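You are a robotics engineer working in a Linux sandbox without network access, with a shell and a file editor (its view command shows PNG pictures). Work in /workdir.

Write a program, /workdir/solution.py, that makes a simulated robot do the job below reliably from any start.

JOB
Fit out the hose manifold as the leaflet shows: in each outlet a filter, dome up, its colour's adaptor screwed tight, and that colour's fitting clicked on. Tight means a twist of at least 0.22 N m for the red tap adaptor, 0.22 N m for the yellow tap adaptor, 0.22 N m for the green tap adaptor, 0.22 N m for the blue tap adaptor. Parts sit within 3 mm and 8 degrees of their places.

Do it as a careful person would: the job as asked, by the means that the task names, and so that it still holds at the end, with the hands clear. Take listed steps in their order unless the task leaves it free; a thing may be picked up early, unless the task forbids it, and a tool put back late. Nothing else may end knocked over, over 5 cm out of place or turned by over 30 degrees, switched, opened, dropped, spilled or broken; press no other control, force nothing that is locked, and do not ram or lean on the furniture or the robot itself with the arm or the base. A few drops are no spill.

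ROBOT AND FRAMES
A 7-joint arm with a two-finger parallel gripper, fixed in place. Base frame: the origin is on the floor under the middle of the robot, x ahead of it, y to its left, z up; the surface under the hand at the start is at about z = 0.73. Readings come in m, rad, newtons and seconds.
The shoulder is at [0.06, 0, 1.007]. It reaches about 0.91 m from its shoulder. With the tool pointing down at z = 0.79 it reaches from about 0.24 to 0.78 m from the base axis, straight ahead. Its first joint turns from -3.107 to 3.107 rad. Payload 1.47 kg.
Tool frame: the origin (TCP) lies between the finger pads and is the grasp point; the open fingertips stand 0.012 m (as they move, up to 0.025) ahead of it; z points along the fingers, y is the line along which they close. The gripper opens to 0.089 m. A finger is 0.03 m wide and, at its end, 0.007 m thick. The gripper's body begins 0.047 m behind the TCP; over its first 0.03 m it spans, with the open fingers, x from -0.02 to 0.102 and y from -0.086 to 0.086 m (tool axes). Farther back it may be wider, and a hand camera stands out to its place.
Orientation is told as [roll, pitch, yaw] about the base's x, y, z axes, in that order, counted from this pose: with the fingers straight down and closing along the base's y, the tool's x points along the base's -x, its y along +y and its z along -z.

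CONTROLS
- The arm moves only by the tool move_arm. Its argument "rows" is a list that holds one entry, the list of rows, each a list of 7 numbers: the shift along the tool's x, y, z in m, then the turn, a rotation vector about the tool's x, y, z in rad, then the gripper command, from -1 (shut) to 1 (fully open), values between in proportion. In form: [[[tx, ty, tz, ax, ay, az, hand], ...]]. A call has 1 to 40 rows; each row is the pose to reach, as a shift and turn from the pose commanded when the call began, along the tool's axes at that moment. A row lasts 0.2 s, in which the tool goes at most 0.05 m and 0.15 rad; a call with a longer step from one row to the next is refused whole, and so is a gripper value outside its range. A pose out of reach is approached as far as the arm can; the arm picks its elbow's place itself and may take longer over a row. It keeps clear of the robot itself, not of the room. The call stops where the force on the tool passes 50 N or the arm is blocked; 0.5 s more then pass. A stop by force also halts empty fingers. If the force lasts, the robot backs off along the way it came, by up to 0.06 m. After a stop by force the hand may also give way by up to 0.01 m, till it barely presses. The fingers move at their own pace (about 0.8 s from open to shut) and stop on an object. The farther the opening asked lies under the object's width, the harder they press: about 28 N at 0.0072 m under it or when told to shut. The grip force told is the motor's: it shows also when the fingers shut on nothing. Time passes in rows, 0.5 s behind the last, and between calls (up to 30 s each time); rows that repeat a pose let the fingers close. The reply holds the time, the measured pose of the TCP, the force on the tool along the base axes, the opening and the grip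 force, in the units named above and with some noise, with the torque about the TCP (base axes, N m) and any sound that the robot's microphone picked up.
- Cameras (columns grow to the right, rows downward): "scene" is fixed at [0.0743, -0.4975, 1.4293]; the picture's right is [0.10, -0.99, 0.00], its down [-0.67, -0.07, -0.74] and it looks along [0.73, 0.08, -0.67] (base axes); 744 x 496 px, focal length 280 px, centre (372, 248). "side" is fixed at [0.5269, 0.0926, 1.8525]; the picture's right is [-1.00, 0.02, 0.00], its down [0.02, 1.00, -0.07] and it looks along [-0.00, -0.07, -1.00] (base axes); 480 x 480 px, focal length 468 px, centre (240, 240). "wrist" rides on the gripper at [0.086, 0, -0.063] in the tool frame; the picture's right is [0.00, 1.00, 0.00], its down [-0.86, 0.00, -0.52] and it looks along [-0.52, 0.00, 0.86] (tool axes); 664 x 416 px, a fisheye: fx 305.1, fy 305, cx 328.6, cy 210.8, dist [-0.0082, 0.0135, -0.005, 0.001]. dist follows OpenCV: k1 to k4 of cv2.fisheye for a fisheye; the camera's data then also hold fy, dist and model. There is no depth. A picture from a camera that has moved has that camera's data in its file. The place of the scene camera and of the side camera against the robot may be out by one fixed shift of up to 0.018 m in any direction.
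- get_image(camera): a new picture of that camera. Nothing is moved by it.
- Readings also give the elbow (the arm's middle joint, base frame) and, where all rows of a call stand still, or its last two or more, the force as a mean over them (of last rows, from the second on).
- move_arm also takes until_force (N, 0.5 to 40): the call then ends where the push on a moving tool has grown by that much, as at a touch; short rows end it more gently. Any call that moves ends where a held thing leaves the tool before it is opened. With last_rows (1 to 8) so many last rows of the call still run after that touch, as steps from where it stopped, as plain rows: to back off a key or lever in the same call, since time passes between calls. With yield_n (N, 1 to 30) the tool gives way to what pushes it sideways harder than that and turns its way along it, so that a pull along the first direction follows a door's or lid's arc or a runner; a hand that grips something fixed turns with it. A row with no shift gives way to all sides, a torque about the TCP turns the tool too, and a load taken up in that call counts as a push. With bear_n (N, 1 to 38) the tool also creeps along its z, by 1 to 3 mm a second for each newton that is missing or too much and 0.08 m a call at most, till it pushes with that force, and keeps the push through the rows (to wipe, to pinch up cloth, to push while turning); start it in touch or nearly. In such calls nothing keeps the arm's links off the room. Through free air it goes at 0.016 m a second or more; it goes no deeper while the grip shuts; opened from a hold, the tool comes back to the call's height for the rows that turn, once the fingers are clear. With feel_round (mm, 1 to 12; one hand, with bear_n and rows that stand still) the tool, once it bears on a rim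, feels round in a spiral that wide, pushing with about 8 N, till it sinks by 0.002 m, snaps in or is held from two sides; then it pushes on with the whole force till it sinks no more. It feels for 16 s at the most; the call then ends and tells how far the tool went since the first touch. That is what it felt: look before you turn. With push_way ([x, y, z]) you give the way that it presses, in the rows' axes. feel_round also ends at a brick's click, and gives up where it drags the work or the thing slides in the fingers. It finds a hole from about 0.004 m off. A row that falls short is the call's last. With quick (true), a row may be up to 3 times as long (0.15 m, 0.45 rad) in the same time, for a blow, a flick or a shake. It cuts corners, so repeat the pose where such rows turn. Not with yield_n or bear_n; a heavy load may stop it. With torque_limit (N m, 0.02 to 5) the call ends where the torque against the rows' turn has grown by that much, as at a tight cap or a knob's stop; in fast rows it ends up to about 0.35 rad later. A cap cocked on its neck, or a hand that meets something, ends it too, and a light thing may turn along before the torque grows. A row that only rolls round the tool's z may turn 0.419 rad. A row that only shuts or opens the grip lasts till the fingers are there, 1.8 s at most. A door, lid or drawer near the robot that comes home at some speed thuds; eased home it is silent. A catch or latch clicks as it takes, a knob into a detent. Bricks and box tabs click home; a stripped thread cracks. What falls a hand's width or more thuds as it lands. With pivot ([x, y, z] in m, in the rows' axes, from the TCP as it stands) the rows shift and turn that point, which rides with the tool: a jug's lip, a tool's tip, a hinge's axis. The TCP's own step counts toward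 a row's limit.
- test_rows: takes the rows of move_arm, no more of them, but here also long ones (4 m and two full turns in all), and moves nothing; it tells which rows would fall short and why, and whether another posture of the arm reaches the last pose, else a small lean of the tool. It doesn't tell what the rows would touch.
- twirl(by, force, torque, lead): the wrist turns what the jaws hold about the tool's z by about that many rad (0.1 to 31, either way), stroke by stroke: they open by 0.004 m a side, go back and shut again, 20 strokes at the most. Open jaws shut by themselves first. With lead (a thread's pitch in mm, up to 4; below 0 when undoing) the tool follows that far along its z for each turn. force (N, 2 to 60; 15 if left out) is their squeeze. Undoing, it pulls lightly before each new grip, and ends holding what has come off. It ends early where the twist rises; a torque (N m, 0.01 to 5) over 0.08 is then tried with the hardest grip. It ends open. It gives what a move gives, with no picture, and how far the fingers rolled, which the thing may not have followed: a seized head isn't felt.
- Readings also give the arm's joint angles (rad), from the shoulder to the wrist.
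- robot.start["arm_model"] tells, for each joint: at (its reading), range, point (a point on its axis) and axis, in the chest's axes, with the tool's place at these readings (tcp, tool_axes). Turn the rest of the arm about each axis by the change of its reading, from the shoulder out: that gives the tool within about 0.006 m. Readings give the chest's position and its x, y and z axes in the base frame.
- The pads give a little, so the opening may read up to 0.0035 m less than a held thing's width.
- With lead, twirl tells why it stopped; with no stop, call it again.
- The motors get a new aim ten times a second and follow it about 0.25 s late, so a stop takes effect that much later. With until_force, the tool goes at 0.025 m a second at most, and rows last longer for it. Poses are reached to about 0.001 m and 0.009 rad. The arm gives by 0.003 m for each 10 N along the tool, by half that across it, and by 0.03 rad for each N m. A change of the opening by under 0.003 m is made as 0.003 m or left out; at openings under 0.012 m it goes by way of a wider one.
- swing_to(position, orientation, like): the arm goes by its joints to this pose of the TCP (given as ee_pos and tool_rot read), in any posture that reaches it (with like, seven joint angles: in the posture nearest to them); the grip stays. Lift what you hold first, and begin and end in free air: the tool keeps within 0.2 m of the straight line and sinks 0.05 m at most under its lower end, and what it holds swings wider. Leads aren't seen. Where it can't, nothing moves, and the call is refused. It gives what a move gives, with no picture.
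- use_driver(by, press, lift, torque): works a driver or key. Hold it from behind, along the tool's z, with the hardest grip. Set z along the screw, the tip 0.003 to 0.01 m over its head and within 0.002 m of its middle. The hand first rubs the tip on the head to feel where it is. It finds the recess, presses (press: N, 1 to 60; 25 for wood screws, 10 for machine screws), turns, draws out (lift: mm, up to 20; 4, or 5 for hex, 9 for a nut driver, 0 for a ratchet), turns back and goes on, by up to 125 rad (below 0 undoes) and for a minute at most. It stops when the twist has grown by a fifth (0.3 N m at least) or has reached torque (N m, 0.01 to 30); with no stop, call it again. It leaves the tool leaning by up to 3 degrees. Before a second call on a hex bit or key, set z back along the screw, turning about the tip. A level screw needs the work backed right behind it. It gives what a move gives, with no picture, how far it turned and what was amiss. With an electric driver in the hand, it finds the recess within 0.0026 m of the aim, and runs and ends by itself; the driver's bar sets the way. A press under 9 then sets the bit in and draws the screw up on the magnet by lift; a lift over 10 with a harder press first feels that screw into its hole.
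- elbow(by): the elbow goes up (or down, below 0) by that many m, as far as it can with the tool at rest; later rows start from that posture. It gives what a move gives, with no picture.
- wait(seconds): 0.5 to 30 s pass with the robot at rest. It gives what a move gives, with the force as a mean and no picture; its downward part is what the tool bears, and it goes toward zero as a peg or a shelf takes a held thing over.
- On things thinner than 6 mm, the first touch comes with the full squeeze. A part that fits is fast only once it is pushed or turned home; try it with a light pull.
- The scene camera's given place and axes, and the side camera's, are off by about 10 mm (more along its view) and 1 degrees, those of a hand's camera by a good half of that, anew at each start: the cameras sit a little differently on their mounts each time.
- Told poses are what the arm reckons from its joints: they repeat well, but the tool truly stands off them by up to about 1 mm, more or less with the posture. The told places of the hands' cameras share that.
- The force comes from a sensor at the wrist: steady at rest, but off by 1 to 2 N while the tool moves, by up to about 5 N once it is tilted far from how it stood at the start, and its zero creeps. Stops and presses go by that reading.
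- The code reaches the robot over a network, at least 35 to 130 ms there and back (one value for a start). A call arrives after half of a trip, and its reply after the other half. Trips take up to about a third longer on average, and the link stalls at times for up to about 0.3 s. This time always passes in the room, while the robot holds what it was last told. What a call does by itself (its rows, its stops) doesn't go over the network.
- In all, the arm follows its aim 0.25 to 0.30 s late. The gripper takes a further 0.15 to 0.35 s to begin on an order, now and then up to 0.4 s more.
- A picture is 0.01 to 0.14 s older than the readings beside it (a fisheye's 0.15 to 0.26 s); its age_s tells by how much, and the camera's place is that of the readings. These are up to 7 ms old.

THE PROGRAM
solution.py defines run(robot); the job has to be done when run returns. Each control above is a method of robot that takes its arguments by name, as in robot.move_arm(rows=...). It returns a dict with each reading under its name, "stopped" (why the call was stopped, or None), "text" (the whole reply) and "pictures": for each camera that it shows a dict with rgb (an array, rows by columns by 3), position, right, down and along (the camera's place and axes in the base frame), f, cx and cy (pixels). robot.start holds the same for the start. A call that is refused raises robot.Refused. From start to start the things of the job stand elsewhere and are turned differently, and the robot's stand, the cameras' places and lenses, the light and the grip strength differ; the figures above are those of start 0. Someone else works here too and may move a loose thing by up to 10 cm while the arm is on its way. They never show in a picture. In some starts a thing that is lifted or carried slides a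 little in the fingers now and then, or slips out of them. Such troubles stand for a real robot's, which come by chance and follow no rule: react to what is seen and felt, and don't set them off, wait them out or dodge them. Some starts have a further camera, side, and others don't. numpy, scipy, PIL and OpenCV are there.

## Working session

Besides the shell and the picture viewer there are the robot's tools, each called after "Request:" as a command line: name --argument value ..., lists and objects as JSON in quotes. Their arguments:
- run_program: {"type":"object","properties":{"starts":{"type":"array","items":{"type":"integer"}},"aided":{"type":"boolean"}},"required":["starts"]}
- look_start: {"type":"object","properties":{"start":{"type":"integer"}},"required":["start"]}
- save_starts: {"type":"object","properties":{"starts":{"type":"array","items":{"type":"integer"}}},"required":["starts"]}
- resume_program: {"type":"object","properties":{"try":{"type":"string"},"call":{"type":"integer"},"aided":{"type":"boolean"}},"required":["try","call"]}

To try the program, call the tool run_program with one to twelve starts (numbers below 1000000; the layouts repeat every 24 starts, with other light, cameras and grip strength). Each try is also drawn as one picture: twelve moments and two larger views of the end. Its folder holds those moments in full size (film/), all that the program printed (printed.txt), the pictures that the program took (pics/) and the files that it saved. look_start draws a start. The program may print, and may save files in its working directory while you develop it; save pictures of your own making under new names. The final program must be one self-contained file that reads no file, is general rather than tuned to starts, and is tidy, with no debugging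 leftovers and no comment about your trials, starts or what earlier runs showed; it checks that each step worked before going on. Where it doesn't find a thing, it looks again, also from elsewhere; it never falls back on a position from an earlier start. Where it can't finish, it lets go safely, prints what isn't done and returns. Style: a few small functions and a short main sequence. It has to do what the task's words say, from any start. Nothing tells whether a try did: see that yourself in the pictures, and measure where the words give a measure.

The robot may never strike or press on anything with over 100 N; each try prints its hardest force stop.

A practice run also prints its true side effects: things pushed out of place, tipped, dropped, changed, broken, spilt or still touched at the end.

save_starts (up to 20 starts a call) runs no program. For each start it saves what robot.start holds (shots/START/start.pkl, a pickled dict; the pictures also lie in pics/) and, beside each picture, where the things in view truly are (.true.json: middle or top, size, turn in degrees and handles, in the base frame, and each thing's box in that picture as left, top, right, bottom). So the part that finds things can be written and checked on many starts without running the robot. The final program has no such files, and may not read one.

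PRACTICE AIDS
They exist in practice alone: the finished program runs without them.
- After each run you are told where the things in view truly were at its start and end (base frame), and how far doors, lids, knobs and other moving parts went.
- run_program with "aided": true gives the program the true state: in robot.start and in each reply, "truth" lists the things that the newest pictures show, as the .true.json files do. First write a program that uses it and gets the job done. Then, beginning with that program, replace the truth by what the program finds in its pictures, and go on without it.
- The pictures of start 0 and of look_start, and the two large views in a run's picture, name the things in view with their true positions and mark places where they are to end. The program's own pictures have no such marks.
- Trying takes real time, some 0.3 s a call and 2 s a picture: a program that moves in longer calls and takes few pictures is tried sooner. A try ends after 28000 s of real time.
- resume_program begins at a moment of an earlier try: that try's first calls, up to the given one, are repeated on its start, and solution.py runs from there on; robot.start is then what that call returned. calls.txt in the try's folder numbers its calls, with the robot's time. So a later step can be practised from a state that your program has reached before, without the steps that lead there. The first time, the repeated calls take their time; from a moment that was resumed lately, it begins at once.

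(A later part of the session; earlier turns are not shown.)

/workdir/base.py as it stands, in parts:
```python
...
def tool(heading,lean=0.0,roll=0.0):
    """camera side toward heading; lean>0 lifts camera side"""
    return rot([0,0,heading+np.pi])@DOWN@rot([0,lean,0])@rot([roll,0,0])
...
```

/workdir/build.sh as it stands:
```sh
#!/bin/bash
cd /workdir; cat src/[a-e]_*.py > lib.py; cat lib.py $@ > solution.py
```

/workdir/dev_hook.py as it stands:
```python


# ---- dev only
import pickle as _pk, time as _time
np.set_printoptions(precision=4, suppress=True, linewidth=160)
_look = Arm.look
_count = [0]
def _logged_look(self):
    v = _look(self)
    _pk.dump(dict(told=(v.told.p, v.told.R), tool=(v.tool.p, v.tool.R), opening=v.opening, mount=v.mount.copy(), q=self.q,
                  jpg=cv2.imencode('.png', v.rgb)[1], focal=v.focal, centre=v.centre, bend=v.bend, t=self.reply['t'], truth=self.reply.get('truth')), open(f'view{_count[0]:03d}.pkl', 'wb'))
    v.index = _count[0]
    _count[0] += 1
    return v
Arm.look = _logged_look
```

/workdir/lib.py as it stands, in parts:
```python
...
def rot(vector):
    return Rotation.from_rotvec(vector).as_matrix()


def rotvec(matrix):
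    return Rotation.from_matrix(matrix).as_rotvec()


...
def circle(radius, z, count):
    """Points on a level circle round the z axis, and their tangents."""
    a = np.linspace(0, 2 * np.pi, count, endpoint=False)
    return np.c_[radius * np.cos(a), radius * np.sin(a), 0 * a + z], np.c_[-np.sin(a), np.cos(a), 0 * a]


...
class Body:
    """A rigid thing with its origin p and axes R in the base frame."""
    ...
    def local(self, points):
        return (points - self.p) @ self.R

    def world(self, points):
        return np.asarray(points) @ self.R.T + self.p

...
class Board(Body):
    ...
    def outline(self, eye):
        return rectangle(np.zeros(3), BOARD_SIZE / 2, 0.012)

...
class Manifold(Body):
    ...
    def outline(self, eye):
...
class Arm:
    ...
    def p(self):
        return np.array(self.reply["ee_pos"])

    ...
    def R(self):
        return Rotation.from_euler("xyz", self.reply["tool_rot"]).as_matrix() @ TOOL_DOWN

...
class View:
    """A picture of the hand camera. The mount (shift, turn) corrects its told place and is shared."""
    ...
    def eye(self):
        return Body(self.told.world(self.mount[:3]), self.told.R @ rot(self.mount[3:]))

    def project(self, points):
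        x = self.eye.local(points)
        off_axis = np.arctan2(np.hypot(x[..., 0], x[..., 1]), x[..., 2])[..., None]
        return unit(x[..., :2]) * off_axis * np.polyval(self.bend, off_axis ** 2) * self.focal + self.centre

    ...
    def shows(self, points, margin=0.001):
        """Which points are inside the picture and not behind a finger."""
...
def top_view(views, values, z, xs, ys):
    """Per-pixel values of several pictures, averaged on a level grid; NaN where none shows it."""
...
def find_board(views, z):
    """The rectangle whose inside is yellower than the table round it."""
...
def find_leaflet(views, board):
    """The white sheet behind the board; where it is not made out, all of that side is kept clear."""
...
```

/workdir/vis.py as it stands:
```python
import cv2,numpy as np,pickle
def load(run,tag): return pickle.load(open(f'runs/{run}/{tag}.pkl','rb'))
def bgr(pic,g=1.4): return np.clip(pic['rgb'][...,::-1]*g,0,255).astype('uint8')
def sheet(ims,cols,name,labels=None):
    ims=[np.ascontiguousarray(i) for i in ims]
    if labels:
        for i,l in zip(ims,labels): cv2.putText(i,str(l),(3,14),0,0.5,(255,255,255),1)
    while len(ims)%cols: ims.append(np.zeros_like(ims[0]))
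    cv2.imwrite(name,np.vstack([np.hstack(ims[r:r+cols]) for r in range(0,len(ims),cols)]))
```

Request:
run_program --starts '[1,3,5,6,7,11,12,13,14,20,21,22]'

```text
start 1: the program ran to its end; ended at 52 s after 34 calls; force stops 0; side effects: none; picture: runs/005_start1/film.png
truly, at the start (base frame, m): hose manifold middle [0.503, 0.014, 0.771], turned 116.0 degrees; filter washer middle [0.813, 0.313, 0.737], turned 167.0 degrees; filter washer middle [0.548, -0.193, 0.749], turned 26.0 degrees; filter washer middle [0.767, -0.122, 0.749], turned -55.0 degrees; filter washer middle [0.72, 0.116, 0.749], turned -170.0 degrees; red tap adaptor middle [0.637, -0.277, 0.76], turned -102.0 degrees; red hose coupler middle [0.662, 0.199, 0.758], turned -96.0 degrees; yellow tap adaptor middle [0.555, 0.263, 0.76], turned -93.0 degrees; yellow drip reducer middle [0.781, -0.308, 0.758], turned 118.0 degrees; green tap adaptor middle [0.572, -0.256, 0.76], turned -93.0 degrees; green end stop middle [0.636, 0.356, 0.758], turned 14.0 degrees; blue tap adaptor middle [0.717, 0.013, 0.76], turned 157.0 degrees; blue hose coupler middle [0.714, -0.198, 0.758], turned 123.0 degrees; hose manifold board middle [0.638, 0.035, 0.736], turned -90.0 degrees
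truly, at the end (base frame, m): hose manifold middle [0.503, 0.014, 0.771], turned 116.0 degrees; filter washer middle [0.813, 0.313, 0.737], turned 167.0 degrees; filter washer middle [0.548, -0.193, 0.749], turned 26.0 degrees; filter washer middle [0.767, -0.122, 0.749], turned -55.0 degrees; filter washer middle [0.72, 0.116, 0.749], turned -170.0 degrees; red tap adaptor middle [0.637, -0.277, 0.76], turned -102.0 degrees; red hose coupler middle [0.662, 0.199, 0.758], turned -96.0 degrees; yellow tap adaptor middle [0.555, 0.263, 0.76], turned -93.0 degrees; yellow drip reducer middle [0.781, -0.308, 0.758], turned 118.0 degrees; green tap adaptor middle [0.572, -0.256, 0.76], turned -93.0 degrees; green end stop middle [0.636, 0.356, 0.758], turned 14.0 degrees; blue tap adaptor middle [0.717, 0.013, 0.76], turned 157.0 degrees; blue hose coupler middle [0.714, -0.198, 0.758], turned 123.0 degrees; hose manifold board middle [0.638, 0.035, 0.736], turned -90.0 degrees; hose manifold leaflet middle [0.92, -0.04, 0.863], turned -93.0 degrees
manifold [0.5042 0.0186 0.7453] [-0.0133  0.0016  2.0265] 0.4463980197906494
0 [ 0.0101  0.1492 -0.9888] [0.5011 0.0196 0.7477]
0 [ 0.0087  0.5225 -0.8526] [0.5026 0.0203 0.7468]
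1.57 [-0.332   0.1745 -0.927 ] [0.4975 0.0166 0.7479]
-1.57 [ 0.3508  0.1745 -0.92  ] [0.5059 0.0149 0.747 ]
3.14 [ 0.0102  0.0597 -0.9982] [0.5017 0.0123 0.7482]
2.4 [-0.1844  0.044  -0.9819] [0.499  0.0133 0.7486]
-2.4 [ 0.2043  0.044  -0.9779] [0.5041 0.0127 0.7473]
mount [ 5.5714 -1.3418  4.6515 -9.3046 -8.1344 -2.2818] 0.1358170775331209 [0.501  0.0157 0.7433] [0.0007 0.0027 2.0262]

start 3: the program ran to its end; ended at 49 s after 31 calls; force stops 0; side effects: none; picture: runs/005_start3/film.png
truly, at the start (base frame, m): hose manifold middle [0.466, 0.047, 0.771], turned 94.0 degrees; filter washer middle [0.717, 0.145, 0.749], turned 121.0 degrees; filter washer middle [0.63, 0.03, 0.749], turned 120.0 degrees; filter washer middle [0.579, -0.334, 0.749], turned 150.0 degrees; filter washer middle [0.621, -0.074, 0.749], turned -93.0 degrees; red tap adaptor middle [0.733, -0.058, 0.76], turned -160.0 degrees; red hose coupler middle [0.611, 0.32, 0.758], turned 83.0 degrees; yellow tap adaptor middle [0.58, 0.261, 0.76], turned 129.0 degrees; yellow drip reducer middle [0.498, -0.189, 0.758], turned -151.0 degrees; green tap adaptor middle [0.762, -0.361, 0.76], turned -139.0 degrees; green end stop middle [0.767, 0.018, 0.758], turned 149.0 degrees; blue tap adaptor middle [0.718, 0.086, 0.76], turned -153.0 degrees; blue hose coupler middle [0.676, 0.015, 0.758], turned -178.0 degrees; hose manifold board middle [0.622, 0.001, 0.736], turned -92.0 degrees
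truly, at the end (base frame, m): hose manifold middle [0.466, 0.047, 0.771], turned 94.0 degrees; filter washer middle [0.717, 0.145, 0.749], turned 121.0 degrees; filter washer middle [0.63, 0.03, 0.749], turned 120.0 degrees; filter washer middle [0.579, -0.334, 0.749], turned 150.0 degrees; filter washer middle [0.621, -0.074, 0.749], turned -93.0 degrees; red tap adaptor middle [0.733, -0.058, 0.76], turned -160.0 degrees; red hose coupler middle [0.611, 0.32, 0.758], turned 83.0 degrees; yellow tap adaptor middle [0.58, 0.261, 0.76], turned 129.0 degrees; yellow drip reducer middle [0.498, -0.189, 0.758], turned -151.0 degrees; green tap adaptor middle [0.762, -0.361, 0.76], turned -139.0 degrees; green end stop middle [0.767, 0.018, 0.758], turned 149.0 degrees; blue tap adaptor middle [0.718, 0.086, 0.76], turned -153.0 degrees; blue hose coupler middle [0.676, 0.015, 0.758], turned -178.0 degrees; hose manifold board middle [0.622, 0.001, 0.736], turned -92.0 degrees; hose manifold leaflet middle [0.929, -0.073, 0.863], turned -91.0 degrees
manifold [0.4668 0.0616 0.7332] [ 0.0192 -0.0176  1.6244] 0.3521568775177002
0 [-0.023   0.1441 -0.9893] [0.465  0.0539 0.7269]
0 [-0.0199  0.5181 -0.8551] [0.4594 0.0536 0.7282]
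1.57 [-0.3628  0.1698 -0.9163] [0.4569 0.0448 0.7289]
-1.57 [ 0.3199  0.1698 -0.9321] [0.4673 0.0509 0.7267]
unreachable [0.5293 0.064  0.8923]
2.4 [-0.2171  0.039  -0.9754] [0.4593 0.0423 0.7286]
-2.4 [ 0.1715  0.039  -0.9844] [0.4656 0.0456 0.7266]
mount [  4.2796   1.4789 -14.9828  -3.6937   4.7569  -1.5253] 0.13130646499177206 [0.465  0.0483 0.7423] [ 0.0002 -0.0011  1.6334]

start 5: the program ran to its end; ended at 40 s after 31 calls; force stops 0; side effects: none; picture: runs/005_start5/film.png
truly, at the start (base frame, m): hose manifold middle [0.468, -0.016, 0.77], turned -33.0 degrees; filter washer middle [0.727, 0.11, 0.749], turned -159.0 degrees; filter washer middle [0.685, -0.302, 0.749], turned -32.0 degrees; filter washer middle [0.726, 0.191, 0.749], turned -77.0 degrees; filter washer middle [0.74, 0.056, 0.749], turned 179.0 degrees; red tap adaptor middle [0.541, -0.223, 0.76], turned 174.0 degrees; red hose coupler middle [0.684, 0.336, 0.758], turned -140.0 degrees; yellow tap adaptor middle [0.622, 0.272, 0.76], turned 163.0 degrees; yellow drip reducer middle [0.726, -0.388, 0.758], turned -1.0 degrees; green tap adaptor middle [0.678, -0.005, 0.76], turned -160.0 degrees; green end stop middle [0.568, 0.247, 0.758], turned -66.0 degrees; blue tap adaptor middle [0.734, -0.06, 0.76], turned 92.0 degrees; blue hose coupler middle [0.596, -0.301, 0.758], turned -156.0 degrees; hose manifold board middle [0.638, -0.015, 0.736], turned -90.0 degrees
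truly, at the end (base frame, m): hose manifold middle [0.468, -0.016, 0.77], turned -33.0 degrees; filter washer middle [0.727, 0.11, 0.749], turned -159.0 degrees; filter washer middle [0.685, -0.302, 0.749], turned -32.0 degrees; filter washer middle [0.726, 0.191, 0.749], turned -77.0 degrees; filter washer middle [0.74, 0.056, 0.749], turned 179.0 degrees; red tap adaptor middle [0.541, -0.223, 0.76], turned 174.0 degrees; red hose coupler middle [0.684, 0.336, 0.758], turned -140.0 degrees; yellow tap adaptor middle [0.622, 0.272, 0.76], turned 163.0 degrees; yellow drip reducer middle [0.726, -0.388, 0.758], turned -1.0 degrees; green tap adaptor middle [0.678, -0.005, 0.76], turned -160.0 degrees; green end stop middle [0.568, 0.247, 0.758], turned -66.0 degrees; blue tap adaptor middle [0.734, -0.06, 0.76], turned 92.0 degrees; blue hose coupler middle [0.596, -0.301, 0.758], turned -156.0 degrees; hose manifold board middle [0.638, -0.015, 0.736], turned -90.0 degrees
manifold [ 0.4662 -0.0138  0.7392] [ 0.0129 -0.0707 -0.5717] 0.36272144317626953
0 [-0.0629  0.1129 -0.9916] [ 0.4791 -0.0156  0.7392]
0 [-0.0552  0.4909 -0.8695] [ 0.4795 -0.0151  0.7414]
1.57 [-0.3996  0.1406 -0.9058] [ 0.4696 -0.0103  0.7414]
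unreachable [ 0.4392 -0.0454  0.9043]
3.14 [-0.0632  0.0231 -0.9977] [ 0.4657 -0.0192  0.7381]
2.4 [-0.2561  0.0081 -0.9666] [ 0.4655 -0.0146  0.7399]
-2.4 [ 0.1319  0.0081 -0.9912] [ 0.4685 -0.0233  0.7379]
mount [ 5.1088 -5.3646 -3.9084 -1.5524 -1.5603  1.1897] 0.07346619341837182 [ 0.4722 -0.0177  0.7423] [ 0.0213 -0.0711 -0.5732]

start 6: the program ran to its end; ended at 39 s after 31 calls; force stops 1, the hardest at 50 N; side effects: none; picture: runs/005_start6/film.png
truly, at the start (base frame, m): hose manifold middle [0.482, 0.197, 0.771], turned -124.0 degrees; filter washer middle [0.714, 0.257, 0.749], turned -146.0 degrees; filter washer middle [0.565, 0.512, 0.749], turned 6.0 degrees; filter washer middle [0.641, -0.121, 0.749], turned -122.0 degrees; filter washer middle [0.709, -0.089, 0.749], turned -113.0 degrees; red tap adaptor middle [0.808, -0.199, 0.748], turned 148.0 degrees; red hose coupler middle [0.558, 0.443, 0.758], turned 156.0 degrees; yellow tap adaptor middle [0.703, 0.318, 0.76], turned -152.0 degrees; yellow drip reducer middle [0.679, 0.047, 0.758], turned 173.0 degrees; green tap adaptor middle [0.727, -0.027, 0.76], turned -159.0 degrees; green end stop middle [0.723, 0.548, 0.758], turned -30.0 degrees; blue tap adaptor middle [0.685, 0.167, 0.76], turned 169.0 degrees; blue hose coupler middle [0.538, -0.028, 0.758], turned 40.0 degrees
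truly, at the end (base frame, m): hose manifold middle [0.482, 0.197, 0.771], turned -124.0 degrees; filter washer middle [0.714, 0.257, 0.749], turned -146.0 degrees; filter washer middle [0.565, 0.512, 0.749], turned 6.0 degrees; filter washer middle [0.641, -0.121, 0.749], turned -122.0 degrees; filter washer middle [0.709, -0.089, 0.749], turned -113.0 degrees; red tap adaptor middle [0.808, -0.199, 0.748], turned 148.0 degrees; red hose coupler middle [0.558, 0.443, 0.758], turned 156.0 degrees; yellow tap adaptor middle [0.703, 0.318, 0.76], turned -152.0 degrees; yellow drip reducer middle [0.679, 0.047, 0.758], turned 173.0 degrees; green tap adaptor middle [0.727, -0.027, 0.76], turned -159.0 degrees; green end stop middle [0.723, 0.548, 0.758], turned -30.0 degrees; blue tap adaptor middle [0.685, 0.167, 0.76], turned 169.0 degrees; blue hose coupler middle [0.538, -0.028, 0.758], turned 40.0 degrees; hose manifold board middle [0.592, 0.2, 0.736], turned -90.0 degrees
manifold [0.4816 0.1967 0.7438] [ 0.0114  0.003  -2.1691] 0.20333218574523926
0 [ 0.0093  0.1423 -0.9898] [0.4831 0.1957 0.7471]
0 [ 0.008   0.5165 -0.8562] [0.4814 0.1968 0.7473]
unreachable [0.4466 0.2164 0.9096]
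-1.57 [ 0.3501  0.1681 -0.9215] [0.4815 0.1962 0.7474]
3.14 [ 0.0094  0.0528 -0.9986] [0.4801 0.1966 0.747 ]
2.4 [-0.1852  0.0372 -0.982 ] [0.4803 0.1967 0.7472]
-2.4 [ 0.2035  0.0372 -0.9784] [0.4807 0.1963 0.7472]
mount [-3.7578 -3.2214  4.7668 -5.914  12.8243  2.239 ] 0.06759803982181224 [0.482  0.1959 0.7423] [ 0.0026 -0.0049 -2.1705]

start 7: the program ran to its end; ended at 50 s after 34 calls; force stops 0; side effects: none; picture: runs/005_start7/film.png
truly, at the start (base frame, m): hose manifold middle [0.522, 0.262, 0.771], turned -105.0 degrees; filter washer middle [0.74, 0.141, 0.749], turned 47.0 degrees; filter washer middle [0.665, 0.402, 0.749], turned 61.0 degrees; filter washer middle [0.569, -0.168, 0.749], turned 101.0 degrees; filter washer middle [0.504, 0.035, 0.749], turned 151.0 degrees; red tap adaptor middle [0.705, -0.064, 0.76], turned -118.0 degrees; red hose coupler middle [0.721, 0.462, 0.758], turned 117.0 degrees; yellow tap adaptor middle [0.614, 0.06, 0.76], turned 78.0 degrees; yellow drip reducer middle [0.558, 0.04, 0.758], turned -141.0 degrees; green tap adaptor middle [0.7, -0.192, 0.76], turned 101.0 degrees; green end stop middle [0.658, 0.257, 0.758], turned 114.0 degrees; blue tap adaptor middle [0.729, 0.196, 0.76], turned 114.0 degrees; blue hose coupler middle [0.501, -0.076, 0.758], turned -177.0 degrees; hose manifold board middle [0.614, 0.12, 0.736], turned -93.0 degrees
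truly, at the end (base frame, m): hose manifold middle [0.522, 0.262, 0.771], turned -105.0 degrees; filter washer middle [0.74, 0.141, 0.749], turned 47.0 degrees; filter washer middle [0.665, 0.402, 0.749], turned 61.0 degrees; filter washer middle [0.569, -0.168, 0.749], turned 101.0 degrees; filter washer middle [0.504, 0.035, 0.749], turned 151.0 degrees; red tap adaptor middle [0.705, -0.064, 0.76], turned -118.0 degrees; red hose coupler middle [0.721, 0.462, 0.758], turned 117.0 degrees; yellow tap adaptor middle [0.614, 0.06, 0.76], turned 78.0 degrees; yellow drip reducer middle [0.558, 0.04, 0.758], turned -141.0 degrees; green tap adaptor middle [0.7, -0.192, 0.76], turned 101.0 degrees; green end stop middle [0.658, 0.257, 0.758], turned 114.0 degrees; blue tap adaptor middle [0.729, 0.196, 0.76], turned 114.0 degrees; blue hose coupler middle [0.501, -0.076, 0.758], turned -177.0 degrees; hose manifold board middle [0.614, 0.12, 0.736], turned -93.0 degrees
manifold [0.5203 0.2603 0.745 ] [-0.0009 -0.0013 -1.8315] 0.3122429847717285
0 [-0.0013  0.1441 -0.9896] [0.5246 0.2625 0.7445]
0 [-0.0011  0.5181 -0.8553] [0.5234 0.263  0.7455]
1.57 [-0.3427  0.1698 -0.924 ] [0.5202 0.2639 0.7446]
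-1.57 [ 0.3402  0.1698 -0.9249] [0.5222 0.2598 0.7453]
3.14 [-0.0012  0.0546 -0.9985] [0.5187 0.2609 0.7442]
2.4 [-0.1957  0.0389 -0.9799] [0.5187 0.2625 0.7444]
-2.4 [ 0.1931  0.0389 -0.9804] [0.5201 0.2599 0.7449]
mount [-1.442  -4.5019  2.3186 -6.9545 -0.3742 -5.3798] 0.10286077292538759 [0.5219 0.2618 0.742 ] [-0.0011 -0.0007 -1.826 ]

start 11: the program ran to its end; ended at 39 s after 31 calls; force stops 0; side effects: none; picture: runs/005_start11/film.png
truly, at the start (base frame, m): hose manifold middle [0.473, -0.102, 0.771], turned -26.0 degrees; filter washer middle [0.715, 0.062, 0.749], turned -112.0 degrees; filter washer middle [0.686, 0.258, 0.749], turned -149.0 degrees; filter washer middle [0.646, -0.416, 0.749], turned 52.0 degrees; filter washer middle [0.809, -0.319, 0.737], turned 56.0 degrees; red tap adaptor middle [0.676, -0.155, 0.76], turned 116.0 degrees; red hose coupler middle [0.716, 0.2, 0.758], turned 83.0 degrees; yellow tap adaptor middle [0.568, 0.161, 0.76], turned 95.0 degrees; yellow drip reducer middle [0.756, -0.121, 0.758], turned -177.0 degrees; green tap adaptor middle [0.581, -0.371, 0.76], turned 140.0 degrees; green end stop middle [0.618, 0.266, 0.758], turned -145.0 degrees; blue tap adaptor middle [0.746, -0.022, 0.76], turned 104.0 degrees; blue hose coupler middle [0.554, -0.286, 0.758], turned 96.0 degrees; hose manifold board middle [0.631, -0.069, 0.736], turned -89.0 degrees
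truly, at the end (base frame, m): hose manifold middle [0.473, -0.102, 0.771], turned -26.0 degrees; filter washer middle [0.715, 0.062, 0.749], turned -112.0 degrees; filter washer middle [0.686, 0.258, 0.749], turned -149.0 degrees; filter washer middle [0.646, -0.416, 0.749], turned 52.0 degrees; filter washer middle [0.809, -0.319, 0.737], turned 56.0 degrees; red tap adaptor middle [0.676, -0.155, 0.76], turned 116.0 degrees; red hose coupler middle [0.716, 0.2, 0.758], turned 83.0 degrees; yellow tap adaptor middle [0.568, 0.161, 0.76], turned 95.0 degrees; yellow drip reducer middle [0.756, -0.121, 0.758], turned -177.0 degrees; green tap adaptor middle [0.581, -0.371, 0.76], turned 140.0 degrees; green end stop middle [0.618, 0.266, 0.758], turned -145.0 degrees; blue tap adaptor middle [0.746, -0.022, 0.76], turned 104.0 degrees; blue hose coupler middle [0.554, -0.286, 0.758], turned 96.0 degrees; hose manifold board middle [0.631, -0.069, 0.736], turned -89.0 degrees
manifold [ 0.4771 -0.1052  0.7363] [-0.0031 -0.0044 -0.4548] 0.24983811378479004
0 [-0.0048  0.1465 -0.9892] [ 0.4716 -0.1036  0.736 ]
0 [-0.0042  0.5201 -0.8541] [ 0.4727 -0.1012  0.7358]
1.57 [-0.346   0.172  -0.9223] [ 0.4746 -0.1039  0.7353]
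unreachable [ 0.4567 -0.1394  0.902 ]
3.14 [-0.0048  0.057  -0.9984] [ 0.4785 -0.101   0.7368]
2.4 [-0.1992  0.0413 -0.9791] [ 0.4777 -0.1027  0.7359]
-2.4 [ 0.1896  0.0413 -0.981 ] [ 0.478  -0.0999  0.7367]
mount [-1.0632  3.2611 -6.7696  0.999  -5.4923 -3.1832] 0.15682784887956333 [ 0.4747 -0.1029  0.7432] [ 0.0014  0.0011 -0.4532]

start 12: the program ran to its end; ended at 47 s after 31 calls; force stops 0; side effects: none; picture: runs/005_start12/film.png
truly, at the start (base frame, m): hose manifold middle [0.503, -0.009, 0.771], turned 105.0 degrees; filter washer middle [0.663, 0.229, 0.749], turned 136.0 degrees; filter washer middle [0.743, -0.11, 0.749], turned -79.0 degrees; filter washer middle [0.787, -0.349, 0.744], turned -126.0 degrees; filter washer middle [0.582, -0.294, 0.749], turned -91.0 degrees; red tap adaptor middle [0.727, -0.209, 0.76], turned 146.0 degrees; red hose coupler middle [0.662, 0.056, 0.758], turned 81.0 degrees; yellow tap adaptor middle [0.763, 0.155, 0.76], turned 57.0 degrees; yellow drip reducer middle [0.526, -0.282, 0.758], turned -140.0 degrees; green tap adaptor middle [0.739, 0.019, 0.76], turned 154.0 degrees; green end stop middle [0.662, 0.306, 0.758], turned 42.0 degrees; blue tap adaptor middle [0.653, -0.11, 0.76], turned 109.0 degrees; blue hose coupler middle [0.629, -0.31, 0.758], turned 100.0 degrees; hose manifold board middle [0.625, -0.067, 0.736], turned -91.0 degrees
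truly, at the end (base frame, m): hose manifold middle [0.503, -0.009, 0.771], turned 105.0 degrees; filter washer middle [0.663, 0.229, 0.749], turned 136.0 degrees; filter washer middle [0.743, -0.11, 0.749], turned -79.0 degrees; filter washer middle [0.787, -0.349, 0.744], turned -126.0 degrees; filter washer middle [0.582, -0.294, 0.749], turned -91.0 degrees; red tap adaptor middle [0.727, -0.209, 0.76], turned 146.0 degrees; red hose coupler middle [0.662, 0.056, 0.758], turned 81.0 degrees; yellow tap adaptor middle [0.763, 0.155, 0.76], turned 57.0 degrees; yellow drip reducer middle [0.526, -0.282, 0.758], turned -140.0 degrees; green tap adaptor middle [0.739, 0.019, 0.76], turned 154.0 degrees; green end stop middle [0.662, 0.306, 0.758], turned 42.0 degrees; blue tap adaptor middle [0.653, -0.11, 0.76], turned 109.0 degrees; blue hose coupler middle [0.629, -0.31, 0.758], turned 100.0 degrees; hose manifold board middle [0.625, -0.067, 0.736], turned -91.0 degrees; hose manifold leaflet middle [0.909, -0.052, 0.863], turned -91.0 degrees
manifold [ 0.4955 -0.0049  0.7371] [ 0.0071 -0.0085  1.8249] 0.32808542251586914
0 [-0.0093  0.1465 -0.9892] [ 0.498  -0.0114  0.7318]
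0 [-0.008   0.5202 -0.854 ] [ 0.4942 -0.0125  0.7351]
1.57 [-0.3501  0.1721 -0.9208] [ 0.5056 -0.0149  0.7325]
-1.57 [ 0.3328  0.1721 -0.9272] [ 0.4972 -0.001   0.7339]
unreachable [0.556  0.0103 0.8962]
2.4 [-0.2035  0.0414 -0.9782] [ 0.5076 -0.0094  0.7312]
-2.4 [ 0.1852  0.0414 -0.9818] [ 0.5026 -0.0007  0.7321]
mount [ -1.4362  -5.3256 -11.8052  -4.818   -3.8618  -2.9078] 0.12105037255158609 [ 0.5029 -0.0076  0.7429] [ 0.0001 -0.0013  1.8335]

start 13: the program ran to its end; ended at 44 s after 31 calls; force stops 0; side effects: none; picture: runs/005_start13/film.png
truly, at the start (base frame, m): hose manifold middle [0.491, -0.162, 0.771], turned -96.0 degrees; filter washer middle [0.624, 0.248, 0.749], turned 82.0 degrees; filter washer middle [0.65, 0.009, 0.749], turned -127.0 degrees; filter washer middle [0.654, 0.058, 0.749], turned -114.0 degrees; filter washer middle [0.725, 0.05, 0.749], turned -97.0 degrees; red tap adaptor middle [0.658, -0.137, 0.76], turned 128.0 degrees; red hose coupler middle [0.667, 0.343, 0.758], turned -111.0 degrees; yellow tap adaptor middle [0.489, 0.047, 0.76], turned -60.0 degrees; yellow drip reducer middle [0.639, -0.305, 0.758], turned 137.0 degrees; green tap adaptor middle [0.705, -0.248, 0.76], turned -104.0 degrees; green end stop middle [0.569, 0.091, 0.758], turned -43.0 degrees; blue tap adaptor middle [0.515, 0.203, 0.76], turned 125.0 degrees; blue hose coupler middle [0.76, -0.338, 0.752], turned 53.0 degrees
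truly, at the end (base frame, m): hose manifold middle [0.491, -0.162, 0.771], turned -96.0 degrees; filter washer middle [0.624, 0.248, 0.749], turned 82.0 degrees; filter washer middle [0.65, 0.009, 0.749], turned -127.0 degrees; filter washer middle [0.654, 0.058, 0.749], turned -114.0 degrees; filter washer middle [0.725, 0.05, 0.749], turned -97.0 degrees; red tap adaptor middle [0.658, -0.137, 0.76], turned 128.0 degrees; red hose coupler middle [0.667, 0.343, 0.758], turned -111.0 degrees; yellow tap adaptor middle [0.489, 0.047, 0.76], turned -60.0 degrees; yellow drip reducer middle [0.639, -0.305, 0.758], turned 137.0 degrees; green tap adaptor middle [0.705, -0.248, 0.76], turned -104.0 degrees; green end stop middle [0.569, 0.091, 0.758], turned -43.0 degrees; blue tap adaptor middle [0.515, 0.203, 0.76], turned 125.0 degrees; blue hose coupler middle [0.76, -0.338, 0.752], turned 53.0 degrees; hose manifold board middle [0.575, -0.005, 0.736], turned -89.0 degrees
manifold [ 0.4966 -0.1725  0.744 ] [-0.0085 -0.0101 -1.6661] 0.2899641990661621
unreachable [ 0.5045 -0.1728  0.9101]
0 [-0.01    0.5171 -0.8559] [ 0.4878 -0.1576  0.7424]
1.57 [-0.3522  0.1687 -0.9206] [ 0.485  -0.1674  0.7415]
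-1.57 [ 0.3307  0.1687 -0.9285] [ 0.4975 -0.1606  0.7438]
3.14 [-0.0115  0.0534 -0.9985] [ 0.4944 -0.1701  0.7441]
2.4 [-0.2057  0.0378 -0.9779] [ 0.4898 -0.171   0.7425]
-2.4 [ 0.1829  0.0378 -0.9824] [ 0.4976 -0.1669  0.7446]
mount [-5.1481  2.9802 -0.3287 -5.1399 -3.1838 -2.7978] 0.1804206184059061 [ 0.4907 -0.1638  0.7444] [-0.0009 -0.0047 -1.6653]

start 14: the program ran to its end; ended at 39 s after 31 calls; force stops 0; side effects: none; picture: runs/005_start14/film.png
truly, at the start (base frame, m): hose manifold middle [0.465, -0.065, 0.771], turned -159.0 degrees; filter washer middle [0.471, 0.091, 0.749], turned -131.0 degrees; filter washer middle [0.66, 0.347, 0.749], turned -51.0 degrees; filter washer middle [0.693, -0.165, 0.749], turned 114.0 degrees; filter washer middle [0.743, -0.044, 0.749], turned 93.0 degrees; red tap adaptor middle [0.837, -0.256, 0.747], turned -22.0 degrees; red hose coupler middle [0.692, 0.079, 0.758], turned 121.0 degrees; yellow tap adaptor middle [0.724, 0.274, 0.76], turned 106.0 degrees; yellow drip reducer middle [0.575, -0.344, 0.758], turned -130.0 degrees; green tap adaptor middle [0.76, -0.201, 0.76], turned -119.0 degrees; green end stop middle [0.58, 0.097, 0.758], turned -46.0 degrees; blue tap adaptor middle [0.536, 0.215, 0.76], turned 154.0 degrees; blue hose coupler middle [0.573, -0.263, 0.758], turned -141.0 degrees; hose manifold board middle [0.619, -0.019, 0.736], turned -88.0 degrees
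truly, at the end (base frame, m): hose manifold middle [0.465, -0.065, 0.771], turned -159.0 degrees; filter washer middle [0.471, 0.091, 0.749], turned -131.0 degrees; filter washer middle [0.66, 0.347, 0.749], turned -51.0 degrees; filter washer middle [0.693, -0.165, 0.749], turned 114.0 degrees; filter washer middle [0.743, -0.044, 0.749], turned 93.0 degrees; red tap adaptor middle [0.837, -0.256, 0.747], turned -22.0 degrees; red hose coupler middle [0.692, 0.079, 0.758], turned 121.0 degrees; yellow tap adaptor middle [0.724, 0.274, 0.76], turned 106.0 degrees; yellow drip reducer middle [0.575, -0.344, 0.758], turned -130.0 degrees; green tap adaptor middle [0.76, -0.201, 0.76], turned -119.0 degrees; green end stop middle [0.58, 0.097, 0.758], turned -46.0 degrees; blue tap adaptor middle [0.536, 0.215, 0.76], turned 154.0 degrees; blue hose coupler middle [0.573, -0.263, 0.758], turned -141.0 degrees; hose manifold board middle [0.619, -0.019, 0.736], turned -88.0 degrees
manifold [ 0.4659 -0.0698  0.7402] [-0.0167  0.0119 -2.7955] 0.2424793243408203
0 [-0.01    0.1547 -0.9879] [ 0.4586 -0.0608  0.752 ]
0 [-0.0086  0.5272 -0.8497] [ 0.4574 -0.0574  0.7483]
unreachable [ 0.4499 -0.0336  0.9061]
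-1.57 [ 0.3321  0.1797 -0.926 ] [ 0.4712 -0.0597  0.7495]
3.14 [-0.01    0.0653 -0.9978] [ 0.4685 -0.0709  0.7527]
2.4 [-0.2043  0.0494 -0.9777] [ 0.4634 -0.0735  0.7511]
-2.4 [ 0.1844  0.0494 -0.9816] [ 0.4722 -0.0666  0.7511]
mount [ 1.0473  4.9436 10.3611 -4.2267  7.8203 -0.7835] 0.22008834537724029 [ 0.4639 -0.0668  0.7421] [ 0.0035  0.0002 -2.7797]

start 20: the program ran to its end; ended at 52 s after 34 calls; force stops 0; side effects: none; picture: runs/005_start20/film.png
truly, at the start (base frame, m): hose manifold middle [0.475, 0.078, 0.771], turned 124.0 degrees; filter washer middle [0.618, 0.282, 0.749], turned -123.0 degrees; filter washer middle [0.56, -0.193, 0.749], turned 90.0 degrees; filter washer middle [0.632, 0.344, 0.749], turned -165.0 degrees; filter washer middle [0.65, -0.2, 0.749], turned 37.0 degrees; red tap adaptor middle [0.649, -0.268, 0.76], turned -139.0 degrees; red hose coupler middle [0.551, 0.292, 0.758], turned 171.0 degrees; yellow tap adaptor middle [0.763, 0.157, 0.76], turned -167.0 degrees; yellow drip reducer middle [0.651, -0.125, 0.758], turned -121.0 degrees; green tap adaptor middle [0.766, -0.293, 0.76], turned -100.0 degrees; green end stop middle [0.831, 0.34, 0.746], turned -88.0 degrees; blue tap adaptor middle [0.665, -0.041, 0.76], turned 118.0 degrees; blue hose coupler middle [0.729, -0.092, 0.758], turned 24.0 degrees; hose manifold board middle [0.633, 0.068, 0.736], turned -91.0 degrees
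truly, at the end (base frame, m): hose manifold middle [0.475, 0.078, 0.771], turned 124.0 degrees; filter washer middle [0.618, 0.282, 0.749], turned -123.0 degrees; filter washer middle [0.56, -0.193, 0.749], turned 90.0 degrees; filter washer middle [0.632, 0.344, 0.749], turned -165.0 degrees; filter washer middle [0.65, -0.2, 0.749], turned 37.0 degrees; red tap adaptor middle [0.649, -0.268, 0.76], turned -139.0 degrees; red hose coupler middle [0.551, 0.292, 0.758], turned 171.0 degrees; yellow tap adaptor middle [0.763, 0.157, 0.76], turned -167.0 degrees; yellow drip reducer middle [0.651, -0.125, 0.758], turned -121.0 degrees; green tap adaptor middle [0.766, -0.293, 0.76], turned -100.0 degrees; green end stop middle [0.831, 0.34, 0.746], turned -88.0 degrees; blue tap adaptor middle [0.665, -0.041, 0.76], turned 118.0 degrees; blue hose coupler middle [0.729, -0.092, 0.758], turned 24.0 degrees; hose manifold board middle [0.633, 0.068, 0.736], turned -91.0 degrees; hose manifold leaflet middle [0.918, 0.001, 0.863], turned -88.0 degrees
manifold [0.4654 0.0792 0.7457] [ 0.0072 -0.0083  2.163 ] 0.38524627685546875
0 [-0.0083  0.1477 -0.989 ] [0.4689 0.0745 0.745 ]
0 [-0.0071  0.5212 -0.8534] [0.4699 0.0756 0.7473]
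1.57 [-0.3492  0.1731 -0.9209] [0.4789 0.076  0.7458]
-1.57 [ 0.3337  0.1731 -0.9266] [0.4697 0.0844 0.7461]
3.14 [-0.0083  0.0582 -0.9983] [0.4785 0.085  0.7434]
2.4 [-0.2026  0.0425 -0.9783] [0.4804 0.0809 0.7443]
-2.4 [ 0.1861  0.0425 -0.9816] [0.4746 0.0865 0.7445]
mount [-2.3798 -5.7394  1.1978  4.5315  3.1869 13.405 ] 0.10835097976244171 [0.4735 0.0796 0.7427] [-0.0026  0.0004  2.1496]

start 21: the program ran to its end; ended at 52 s after 34 calls; force stops 0; side effects: none; picture: runs/005_start21/film.png
truly, at the start (base frame, m): hose manifold middle [0.488, 0.131, 0.771], turned 79.0 degrees; filter washer middle [0.658, 0.451, 0.749], turned 16.0 degrees; filter washer middle [0.729, 0.196, 0.749], turned -168.0 degrees; filter washer middle [0.673, 0.123, 0.749], turned -70.0 degrees; filter washer middle [0.63, 0.104, 0.749], turned 164.0 degrees; red tap adaptor middle [0.639, -0.166, 0.76], turned -117.0 degrees; red hose coupler middle [0.533, 0.5, 0.758], turned -179.0 degrees; yellow tap adaptor middle [0.606, 0.227, 0.76], turned -138.0 degrees; yellow drip reducer middle [0.733, 0.104, 0.758], turned 84.0 degrees; green tap adaptor middle [0.706, -0.057, 0.76], turned -107.0 degrees; green end stop middle [0.481, 0.404, 0.758], turned -15.0 degrees; blue tap adaptor middle [0.689, 0.367, 0.76], turned 98.0 degrees; blue hose coupler middle [0.759, -0.172, 0.758], turned -69.0 degrees
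truly, at the end (base frame, m): hose manifold middle [0.488, 0.131, 0.771], turned 79.0 degrees; filter washer middle [0.658, 0.451, 0.749], turned 16.0 degrees; filter washer middle [0.729, 0.196, 0.749], turned -168.0 degrees; filter washer middle [0.673, 0.123, 0.749], turned -70.0 degrees; filter washer middle [0.63, 0.104, 0.749], turned 164.0 degrees; red tap adaptor middle [0.639, -0.166, 0.76], turned -117.0 degrees; red hose coupler middle [0.533, 0.5, 0.758], turned -179.0 degrees; yellow tap adaptor middle [0.606, 0.227, 0.76], turned -138.0 degrees; yellow drip reducer middle [0.733, 0.104, 0.758], turned 84.0 degrees; green tap adaptor middle [0.706, -0.057, 0.76], turned -107.0 degrees; green end stop middle [0.481, 0.404, 0.758], turned -15.0 degrees; blue tap adaptor middle [0.689, 0.367, 0.76], turned 98.0 degrees; blue hose coupler middle [0.759, -0.172, 0.758], turned -69.0 degrees; hose manifold board middle [0.59, 0.181, 0.736], turned -86.0 degrees; hose manifold leaflet middle [0.918, 0.169, 0.863], turned -87.0 degrees
manifold [0.4945 0.1286 0.7464] [-0.0078 -0.0108  1.3776] 0.30494260787963867
0 [-0.003   0.1562 -0.9877] [0.4926 0.1274 0.7501]
0 [-0.0026  0.5286 -0.8489] [0.4952 0.1265 0.7476]
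1.57 [-0.3443  0.1811 -0.9212] [0.4963 0.138  0.748 ]
-1.57 [ 0.3386  0.1811 -0.9233] [0.4838 0.1282 0.75  ]
3.14 [-0.003   0.0668 -0.9978] [0.4869 0.1387 0.7509]
2.4 [-0.1974  0.051  -0.979 ] [0.4906 0.1404 0.7493]
-2.4 [ 0.1913  0.051  -0.9802] [0.4832 0.1344 0.751 ]
mount [ -5.0766   2.9533   8.0318  -2.68     0.5242 -14.6547] 0.1888921319887432 [0.4888 0.1329 0.7426] [-0.0005 -0.006   1.3939]

start 22: the program ran to its end; ended at 47 s after 31 calls; force stops 0; side effects: none; picture: runs/005_start22/film.png
truly, at the start (base frame, m): hose manifold middle [0.502, 0.122, 0.771], turned -92.0 degrees; filter washer middle [0.571, -0.091, 0.749], turned -4.0 degrees; filter washer middle [0.563, 0.357, 0.749], turned 116.0 degrees; filter washer middle [0.496, -0.15, 0.749], turned 27.0 degrees; filter washer middle [0.583, 0.212, 0.749], turned 140.0 degrees; red tap adaptor middle [0.697, -0.013, 0.76], turned -125.0 degrees; red hose coupler middle [0.675, 0.28, 0.758], turned -103.0 degrees; yellow tap adaptor middle [0.677, 0.151, 0.76], turned -100.0 degrees; yellow drip reducer middle [0.624, -0.252, 0.758], turned -101.0 degrees; green tap adaptor middle [0.684, -0.266, 0.76], turned 146.0 degrees; green end stop middle [0.548, 0.413, 0.758], turned -25.0 degrees; blue tap adaptor middle [0.717, 0.472, 0.76], turned -108.0 degrees; blue hose coupler middle [0.516, -0.098, 0.758], turned -45.0 degrees; hose manifold board middle [0.572, 0.118, 0.736], turned -92.0 degrees
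truly, at the end (base frame, m): hose manifold middle [0.502, 0.122, 0.771], turned -92.0 degrees; filter washer middle [0.571, -0.091, 0.749], turned -4.0 degrees; filter washer middle [0.563, 0.357, 0.749], turned 116.0 degrees; filter washer middle [0.496, -0.15, 0.749], turned 27.0 degrees; filter washer middle [0.583, 0.212, 0.749], turned 140.0 degrees; red tap adaptor middle [0.697, -0.013, 0.76], turned -125.0 degrees; red hose coupler middle [0.675, 0.28, 0.758], turned -103.0 degrees; yellow tap adaptor middle [0.677, 0.151, 0.76], turned -100.0 degrees; yellow drip reducer middle [0.624, -0.252, 0.758], turned -101.0 degrees; green tap adaptor middle [0.684, -0.266, 0.76], turned 146.0 degrees; green end stop middle [0.548, 0.413, 0.758], turned -25.0 degrees; blue tap adaptor middle [0.717, 0.472, 0.76], turned -108.0 degrees; blue hose coupler middle [0.516, -0.098, 0.758], turned -45.0 degrees; hose manifold board middle [0.572, 0.118, 0.736], turned -92.0 degrees; hose manifold leaflet middle [0.896, 0.11, 0.863], turned -91.0 degrees
manifold [0.4987 0.1244 0.738 ] [-0.015  -0.0003 -1.5962] 0.36850929260253906
unreachable [0.5069 0.1246 0.9043]
0 [-0.0083  0.5263 -0.8503] [0.5032 0.1145 0.7381]
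1.57 [-0.3505  0.1787 -0.9194] [0.5078 0.1216 0.7388]
-1.57 [ 0.3324  0.1787 -0.9261] [0.4963 0.1195 0.7368]
3.14 [-0.0097  0.0642 -0.9979] [0.5021 0.1261 0.7378]
2.4 [-0.204   0.0484 -0.9778] [0.5053 0.1257 0.7387]
-2.4 [ 0.1847  0.0484 -0.9816] [0.4984 0.1241 0.7368]
mount [ 6.444   1.7873 -5.4014  4.5728 -2.4946 -1.4183] 0.11396871309451084 [0.5011 0.1204 0.7431] [-0.0051  0.0006 -1.5978]
```

```bash
cd /workdir
head -8 runs/005_start6/calls.txt; cat > dev.py <<'E'
from lib import *
import pickle,glob,json,time,re
from vis import sheet
np.set_printoptions(precision=4, suppress=True, linewidth=160)
def load_views(run,mount=None,only=None):
    out=[]
    for f in sorted(glob.glob(f'runs/{run}/view*.pkl')):
        if only is not None and int(f[-7:-4]) not in only: continue
        d=pickle.load(open(f,'rb')); p,R=d['told']
        pic=dict(position=p,right=R[:,0],down=R[:,1],along=R[:,2],f=d['focal'][0],fy=d['focal'][1],cx=d['centre'][0]+.5,cy=d['centre'][1]+.5,dist=d['bend'][:4][::-1],rgb=cv2.imdecode(d['jpg'],1))
        v=View(pic,d['mount'] if mount is None else mount,Body(*d['tool']),d['opening']); v.d=d; out.append(v)
    return out
def truth(s):
    th={}
    for f in glob.glob(f'shots/{s}/pics/*.true.json'):
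        for t in json.load(open(f))['things']: th[(t['name'],tuple(t['centre']))]=t
    return list(th.values())
def draw(v,bodies=(),k=2,g=1.4,crop=None):
    im=cv2.resize(np.clip(v.rgb[...,::-1]*g,0,255).astype('uint8'),None,fx=k,fy=k,interpolation=cv2.INTER_CUBIC)
    for b in bodies:
        P=b.world(b.outline(b.local(v.eye.p))[0]); P=P[v.shows(P)]
        for u in v.project(P): cv2.circle(im,tuple(np.round((u+.5)*k-.5).astype(int)),1 if k>1.6 else 0,(255,0,255),-1)
    if crop is not None:
        c=(v.project(crop[0])+.5)*k; im=cv2.getRectSubPix(im,(crop[1],crop[1]),(float(c[0]),float(c[1])))
    return im
E
python3 - <<'E'
from dev import *
V=load_views('005_start6'); print([v.tool.p for v in V[:4]])
ims=[cv2.resize(cv2.imread(f'shots/{s}/pics/000_scene.png'),None,fx=.42,fy=.42,interpolation=cv2.INTER_AREA) for s in range(24)]
sheet(ims,6,'v/a.png',list(range(24)))
E
ls runs/005_start6/film
```

```text
1 3.9 s swing_to
2 5.0 s wait
3 5.0 s get_image
4 6.4 s swing_to
5 7.5 s wait
6 7.6 s get_image
7 9.3 s swing_to
8 10.4 s wait
[array([ 0.5086, -0.3211,  1.0357]), array([ 0.5155, -0.1198,  1.0285]), array([0.5153, 0.1202, 1.0286]), array([0.5157, 0.3589, 1.029 ])]
00_0s.png
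01_5s.png
02_5s.png
03_10s.png
04_19s.png
05_26s.png
06_26s.png
07_32s.png
08_37s.png
09_39s.png
10_39s.png
11_39s.png
```

View /workdir/v/a.png

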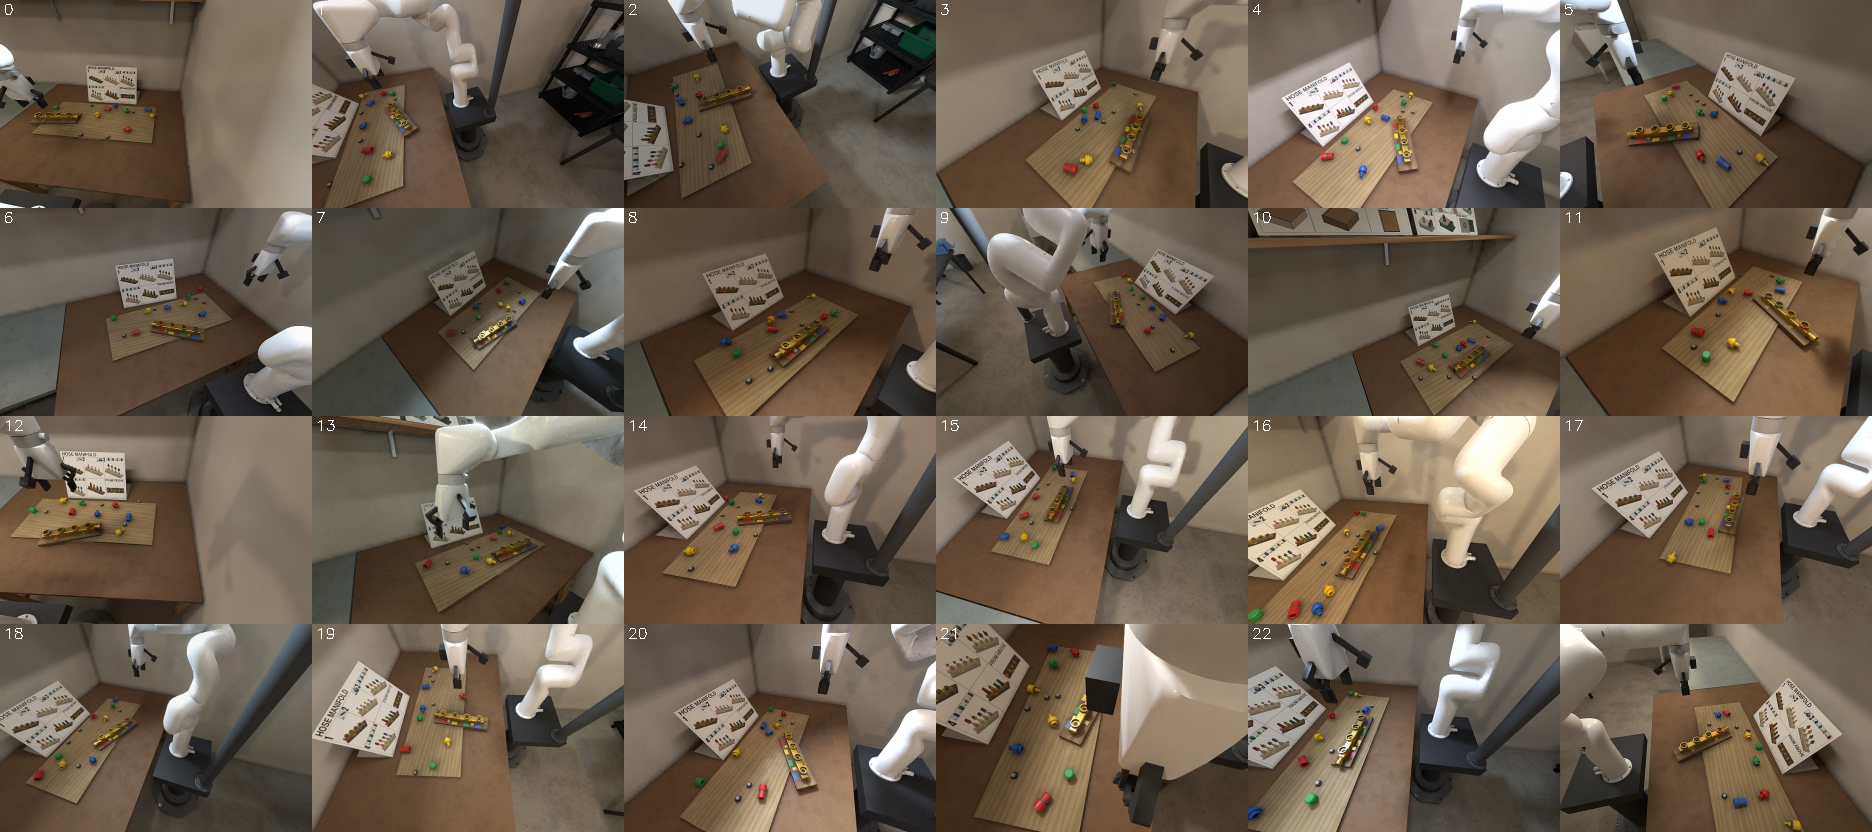

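```bash
cd /workdir; cat > t1.py <<'E'
from dev import *
S=[1,3,5,6,7,11,12,13,14,20,21,22]; ims=[]
for s in S:
    txt=open(f'runs/005_start{s}/printed.txt').read(); nums=[float(x) for x in re.findall(r'-?\d+\.\d*',txt[txt.index('mount'):])]
    mount=np.array(nums[:6])/1000; m=Manifold(nums[7:10],rot(nums[10:13]))
    V=load_views(f'005_start{s}',mount)[:4]
    t=time.time(); b=find_board(V,0.742); l=find_leaflet(V,b)
    tb=[x for x in truth(s) if 'board' in x['name']]
    print(s,b.p,np.degrees(rotvec(b.R)[2]).round(1),tb[0]['centre'] if tb else '', 'leaf',l.p,round(l.width,3),round(time.time()-t,1))
    xs,ys=np.arange(1.15,0.15,-0.003),np.arange(0.85,-0.85,-0.003)
    im=np.nan_to_num(np.dstack([top_view(V,lambda v:v.rgb[...,c].astype('float32'),0.73,xs,ys) for c in (2,1,0)])*1.4).clip(0,255).astype('uint8')
    px=lambda P:(int((0.85-P[1])/.003),int((1.15-P[0])/.003))
    for P in b.world(b.outline(0)[0]): cv2.circle(im,px(P),1,(255,0,255),-1)
    cv2.line(im,px(l.world([0,l.width/2,0])),px(l.world([0,-l.width/2,0])),(0,0,255),1)
    for k in (0.1,0.2,0.3): y=b.p[1]-0.4-k; cv2.line(im,px([0.9,y]),px([0.3,y]),(0,255,0),1)
    ims.append(im)
sheet(ims,3,'v/a.png',S)
E
python3 t1.py
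```

```text
1 [0.6367 0.034  0.742 ] 89.8 [0.638, 0.035, 0.736] leaf [ 0.8134 -0.1023  0.73  ] 0.333 1.3
3 [0.6206 0.0007 0.742 ] 87.6 [0.622, 0.001, 0.736] leaf [ 0.8291 -0.1075  0.73  ] 0.378 1.3
5 [ 0.6381 -0.0153  0.742 ] 90.0 [0.638, -0.015, 0.736] leaf [ 0.8171 -0.092   0.73  ] 0.426 1.2
6 [0.5933 0.1998 0.742 ] 89.6  leaf [0.7853 0.1682 0.73  ] 0.302 1.2
7 [0.6137 0.1209 0.742 ] 87.5 [0.614, 0.12, 0.736] leaf [0.815  0.1346 0.73  ] 0.358 1.3
11 [ 0.6312 -0.0688  0.742 ] 91.0 [0.631, -0.069, 0.736] leaf [ 0.8112 -0.0658  0.73  ] 1.01 1.3
12 [ 0.624 -0.067  0.742] 88.7 [0.625, -0.067, 0.736] leaf [ 0.8129 -0.0536  0.73  ] 0.454 1.3
13 [ 0.5742 -0.0054  0.742 ] 91.1  leaf [0.7981 0.0125 0.73  ] 0.372 1.3
14 [ 0.6199 -0.0198  0.742 ] 91.3 [0.619, -0.019, 0.736] leaf [ 0.7999 -0.0158  0.73  ] 1.01 1.3
20 [0.6337 0.0678 0.742 ] 88.7 [0.633, 0.068, 0.736] leaf [0.818  0.0045 0.73  ] 0.45 1.3
21 [0.5902 0.181  0.742 ] 94.3  leaf [0.7696 0.1945 0.73  ] 1.01 1.3
22 [0.5702 0.118  0.742 ] 88.4 [0.572, 0.118, 0.736] leaf [0.7963 0.1144 0.73  ] 0.438 1.3
```

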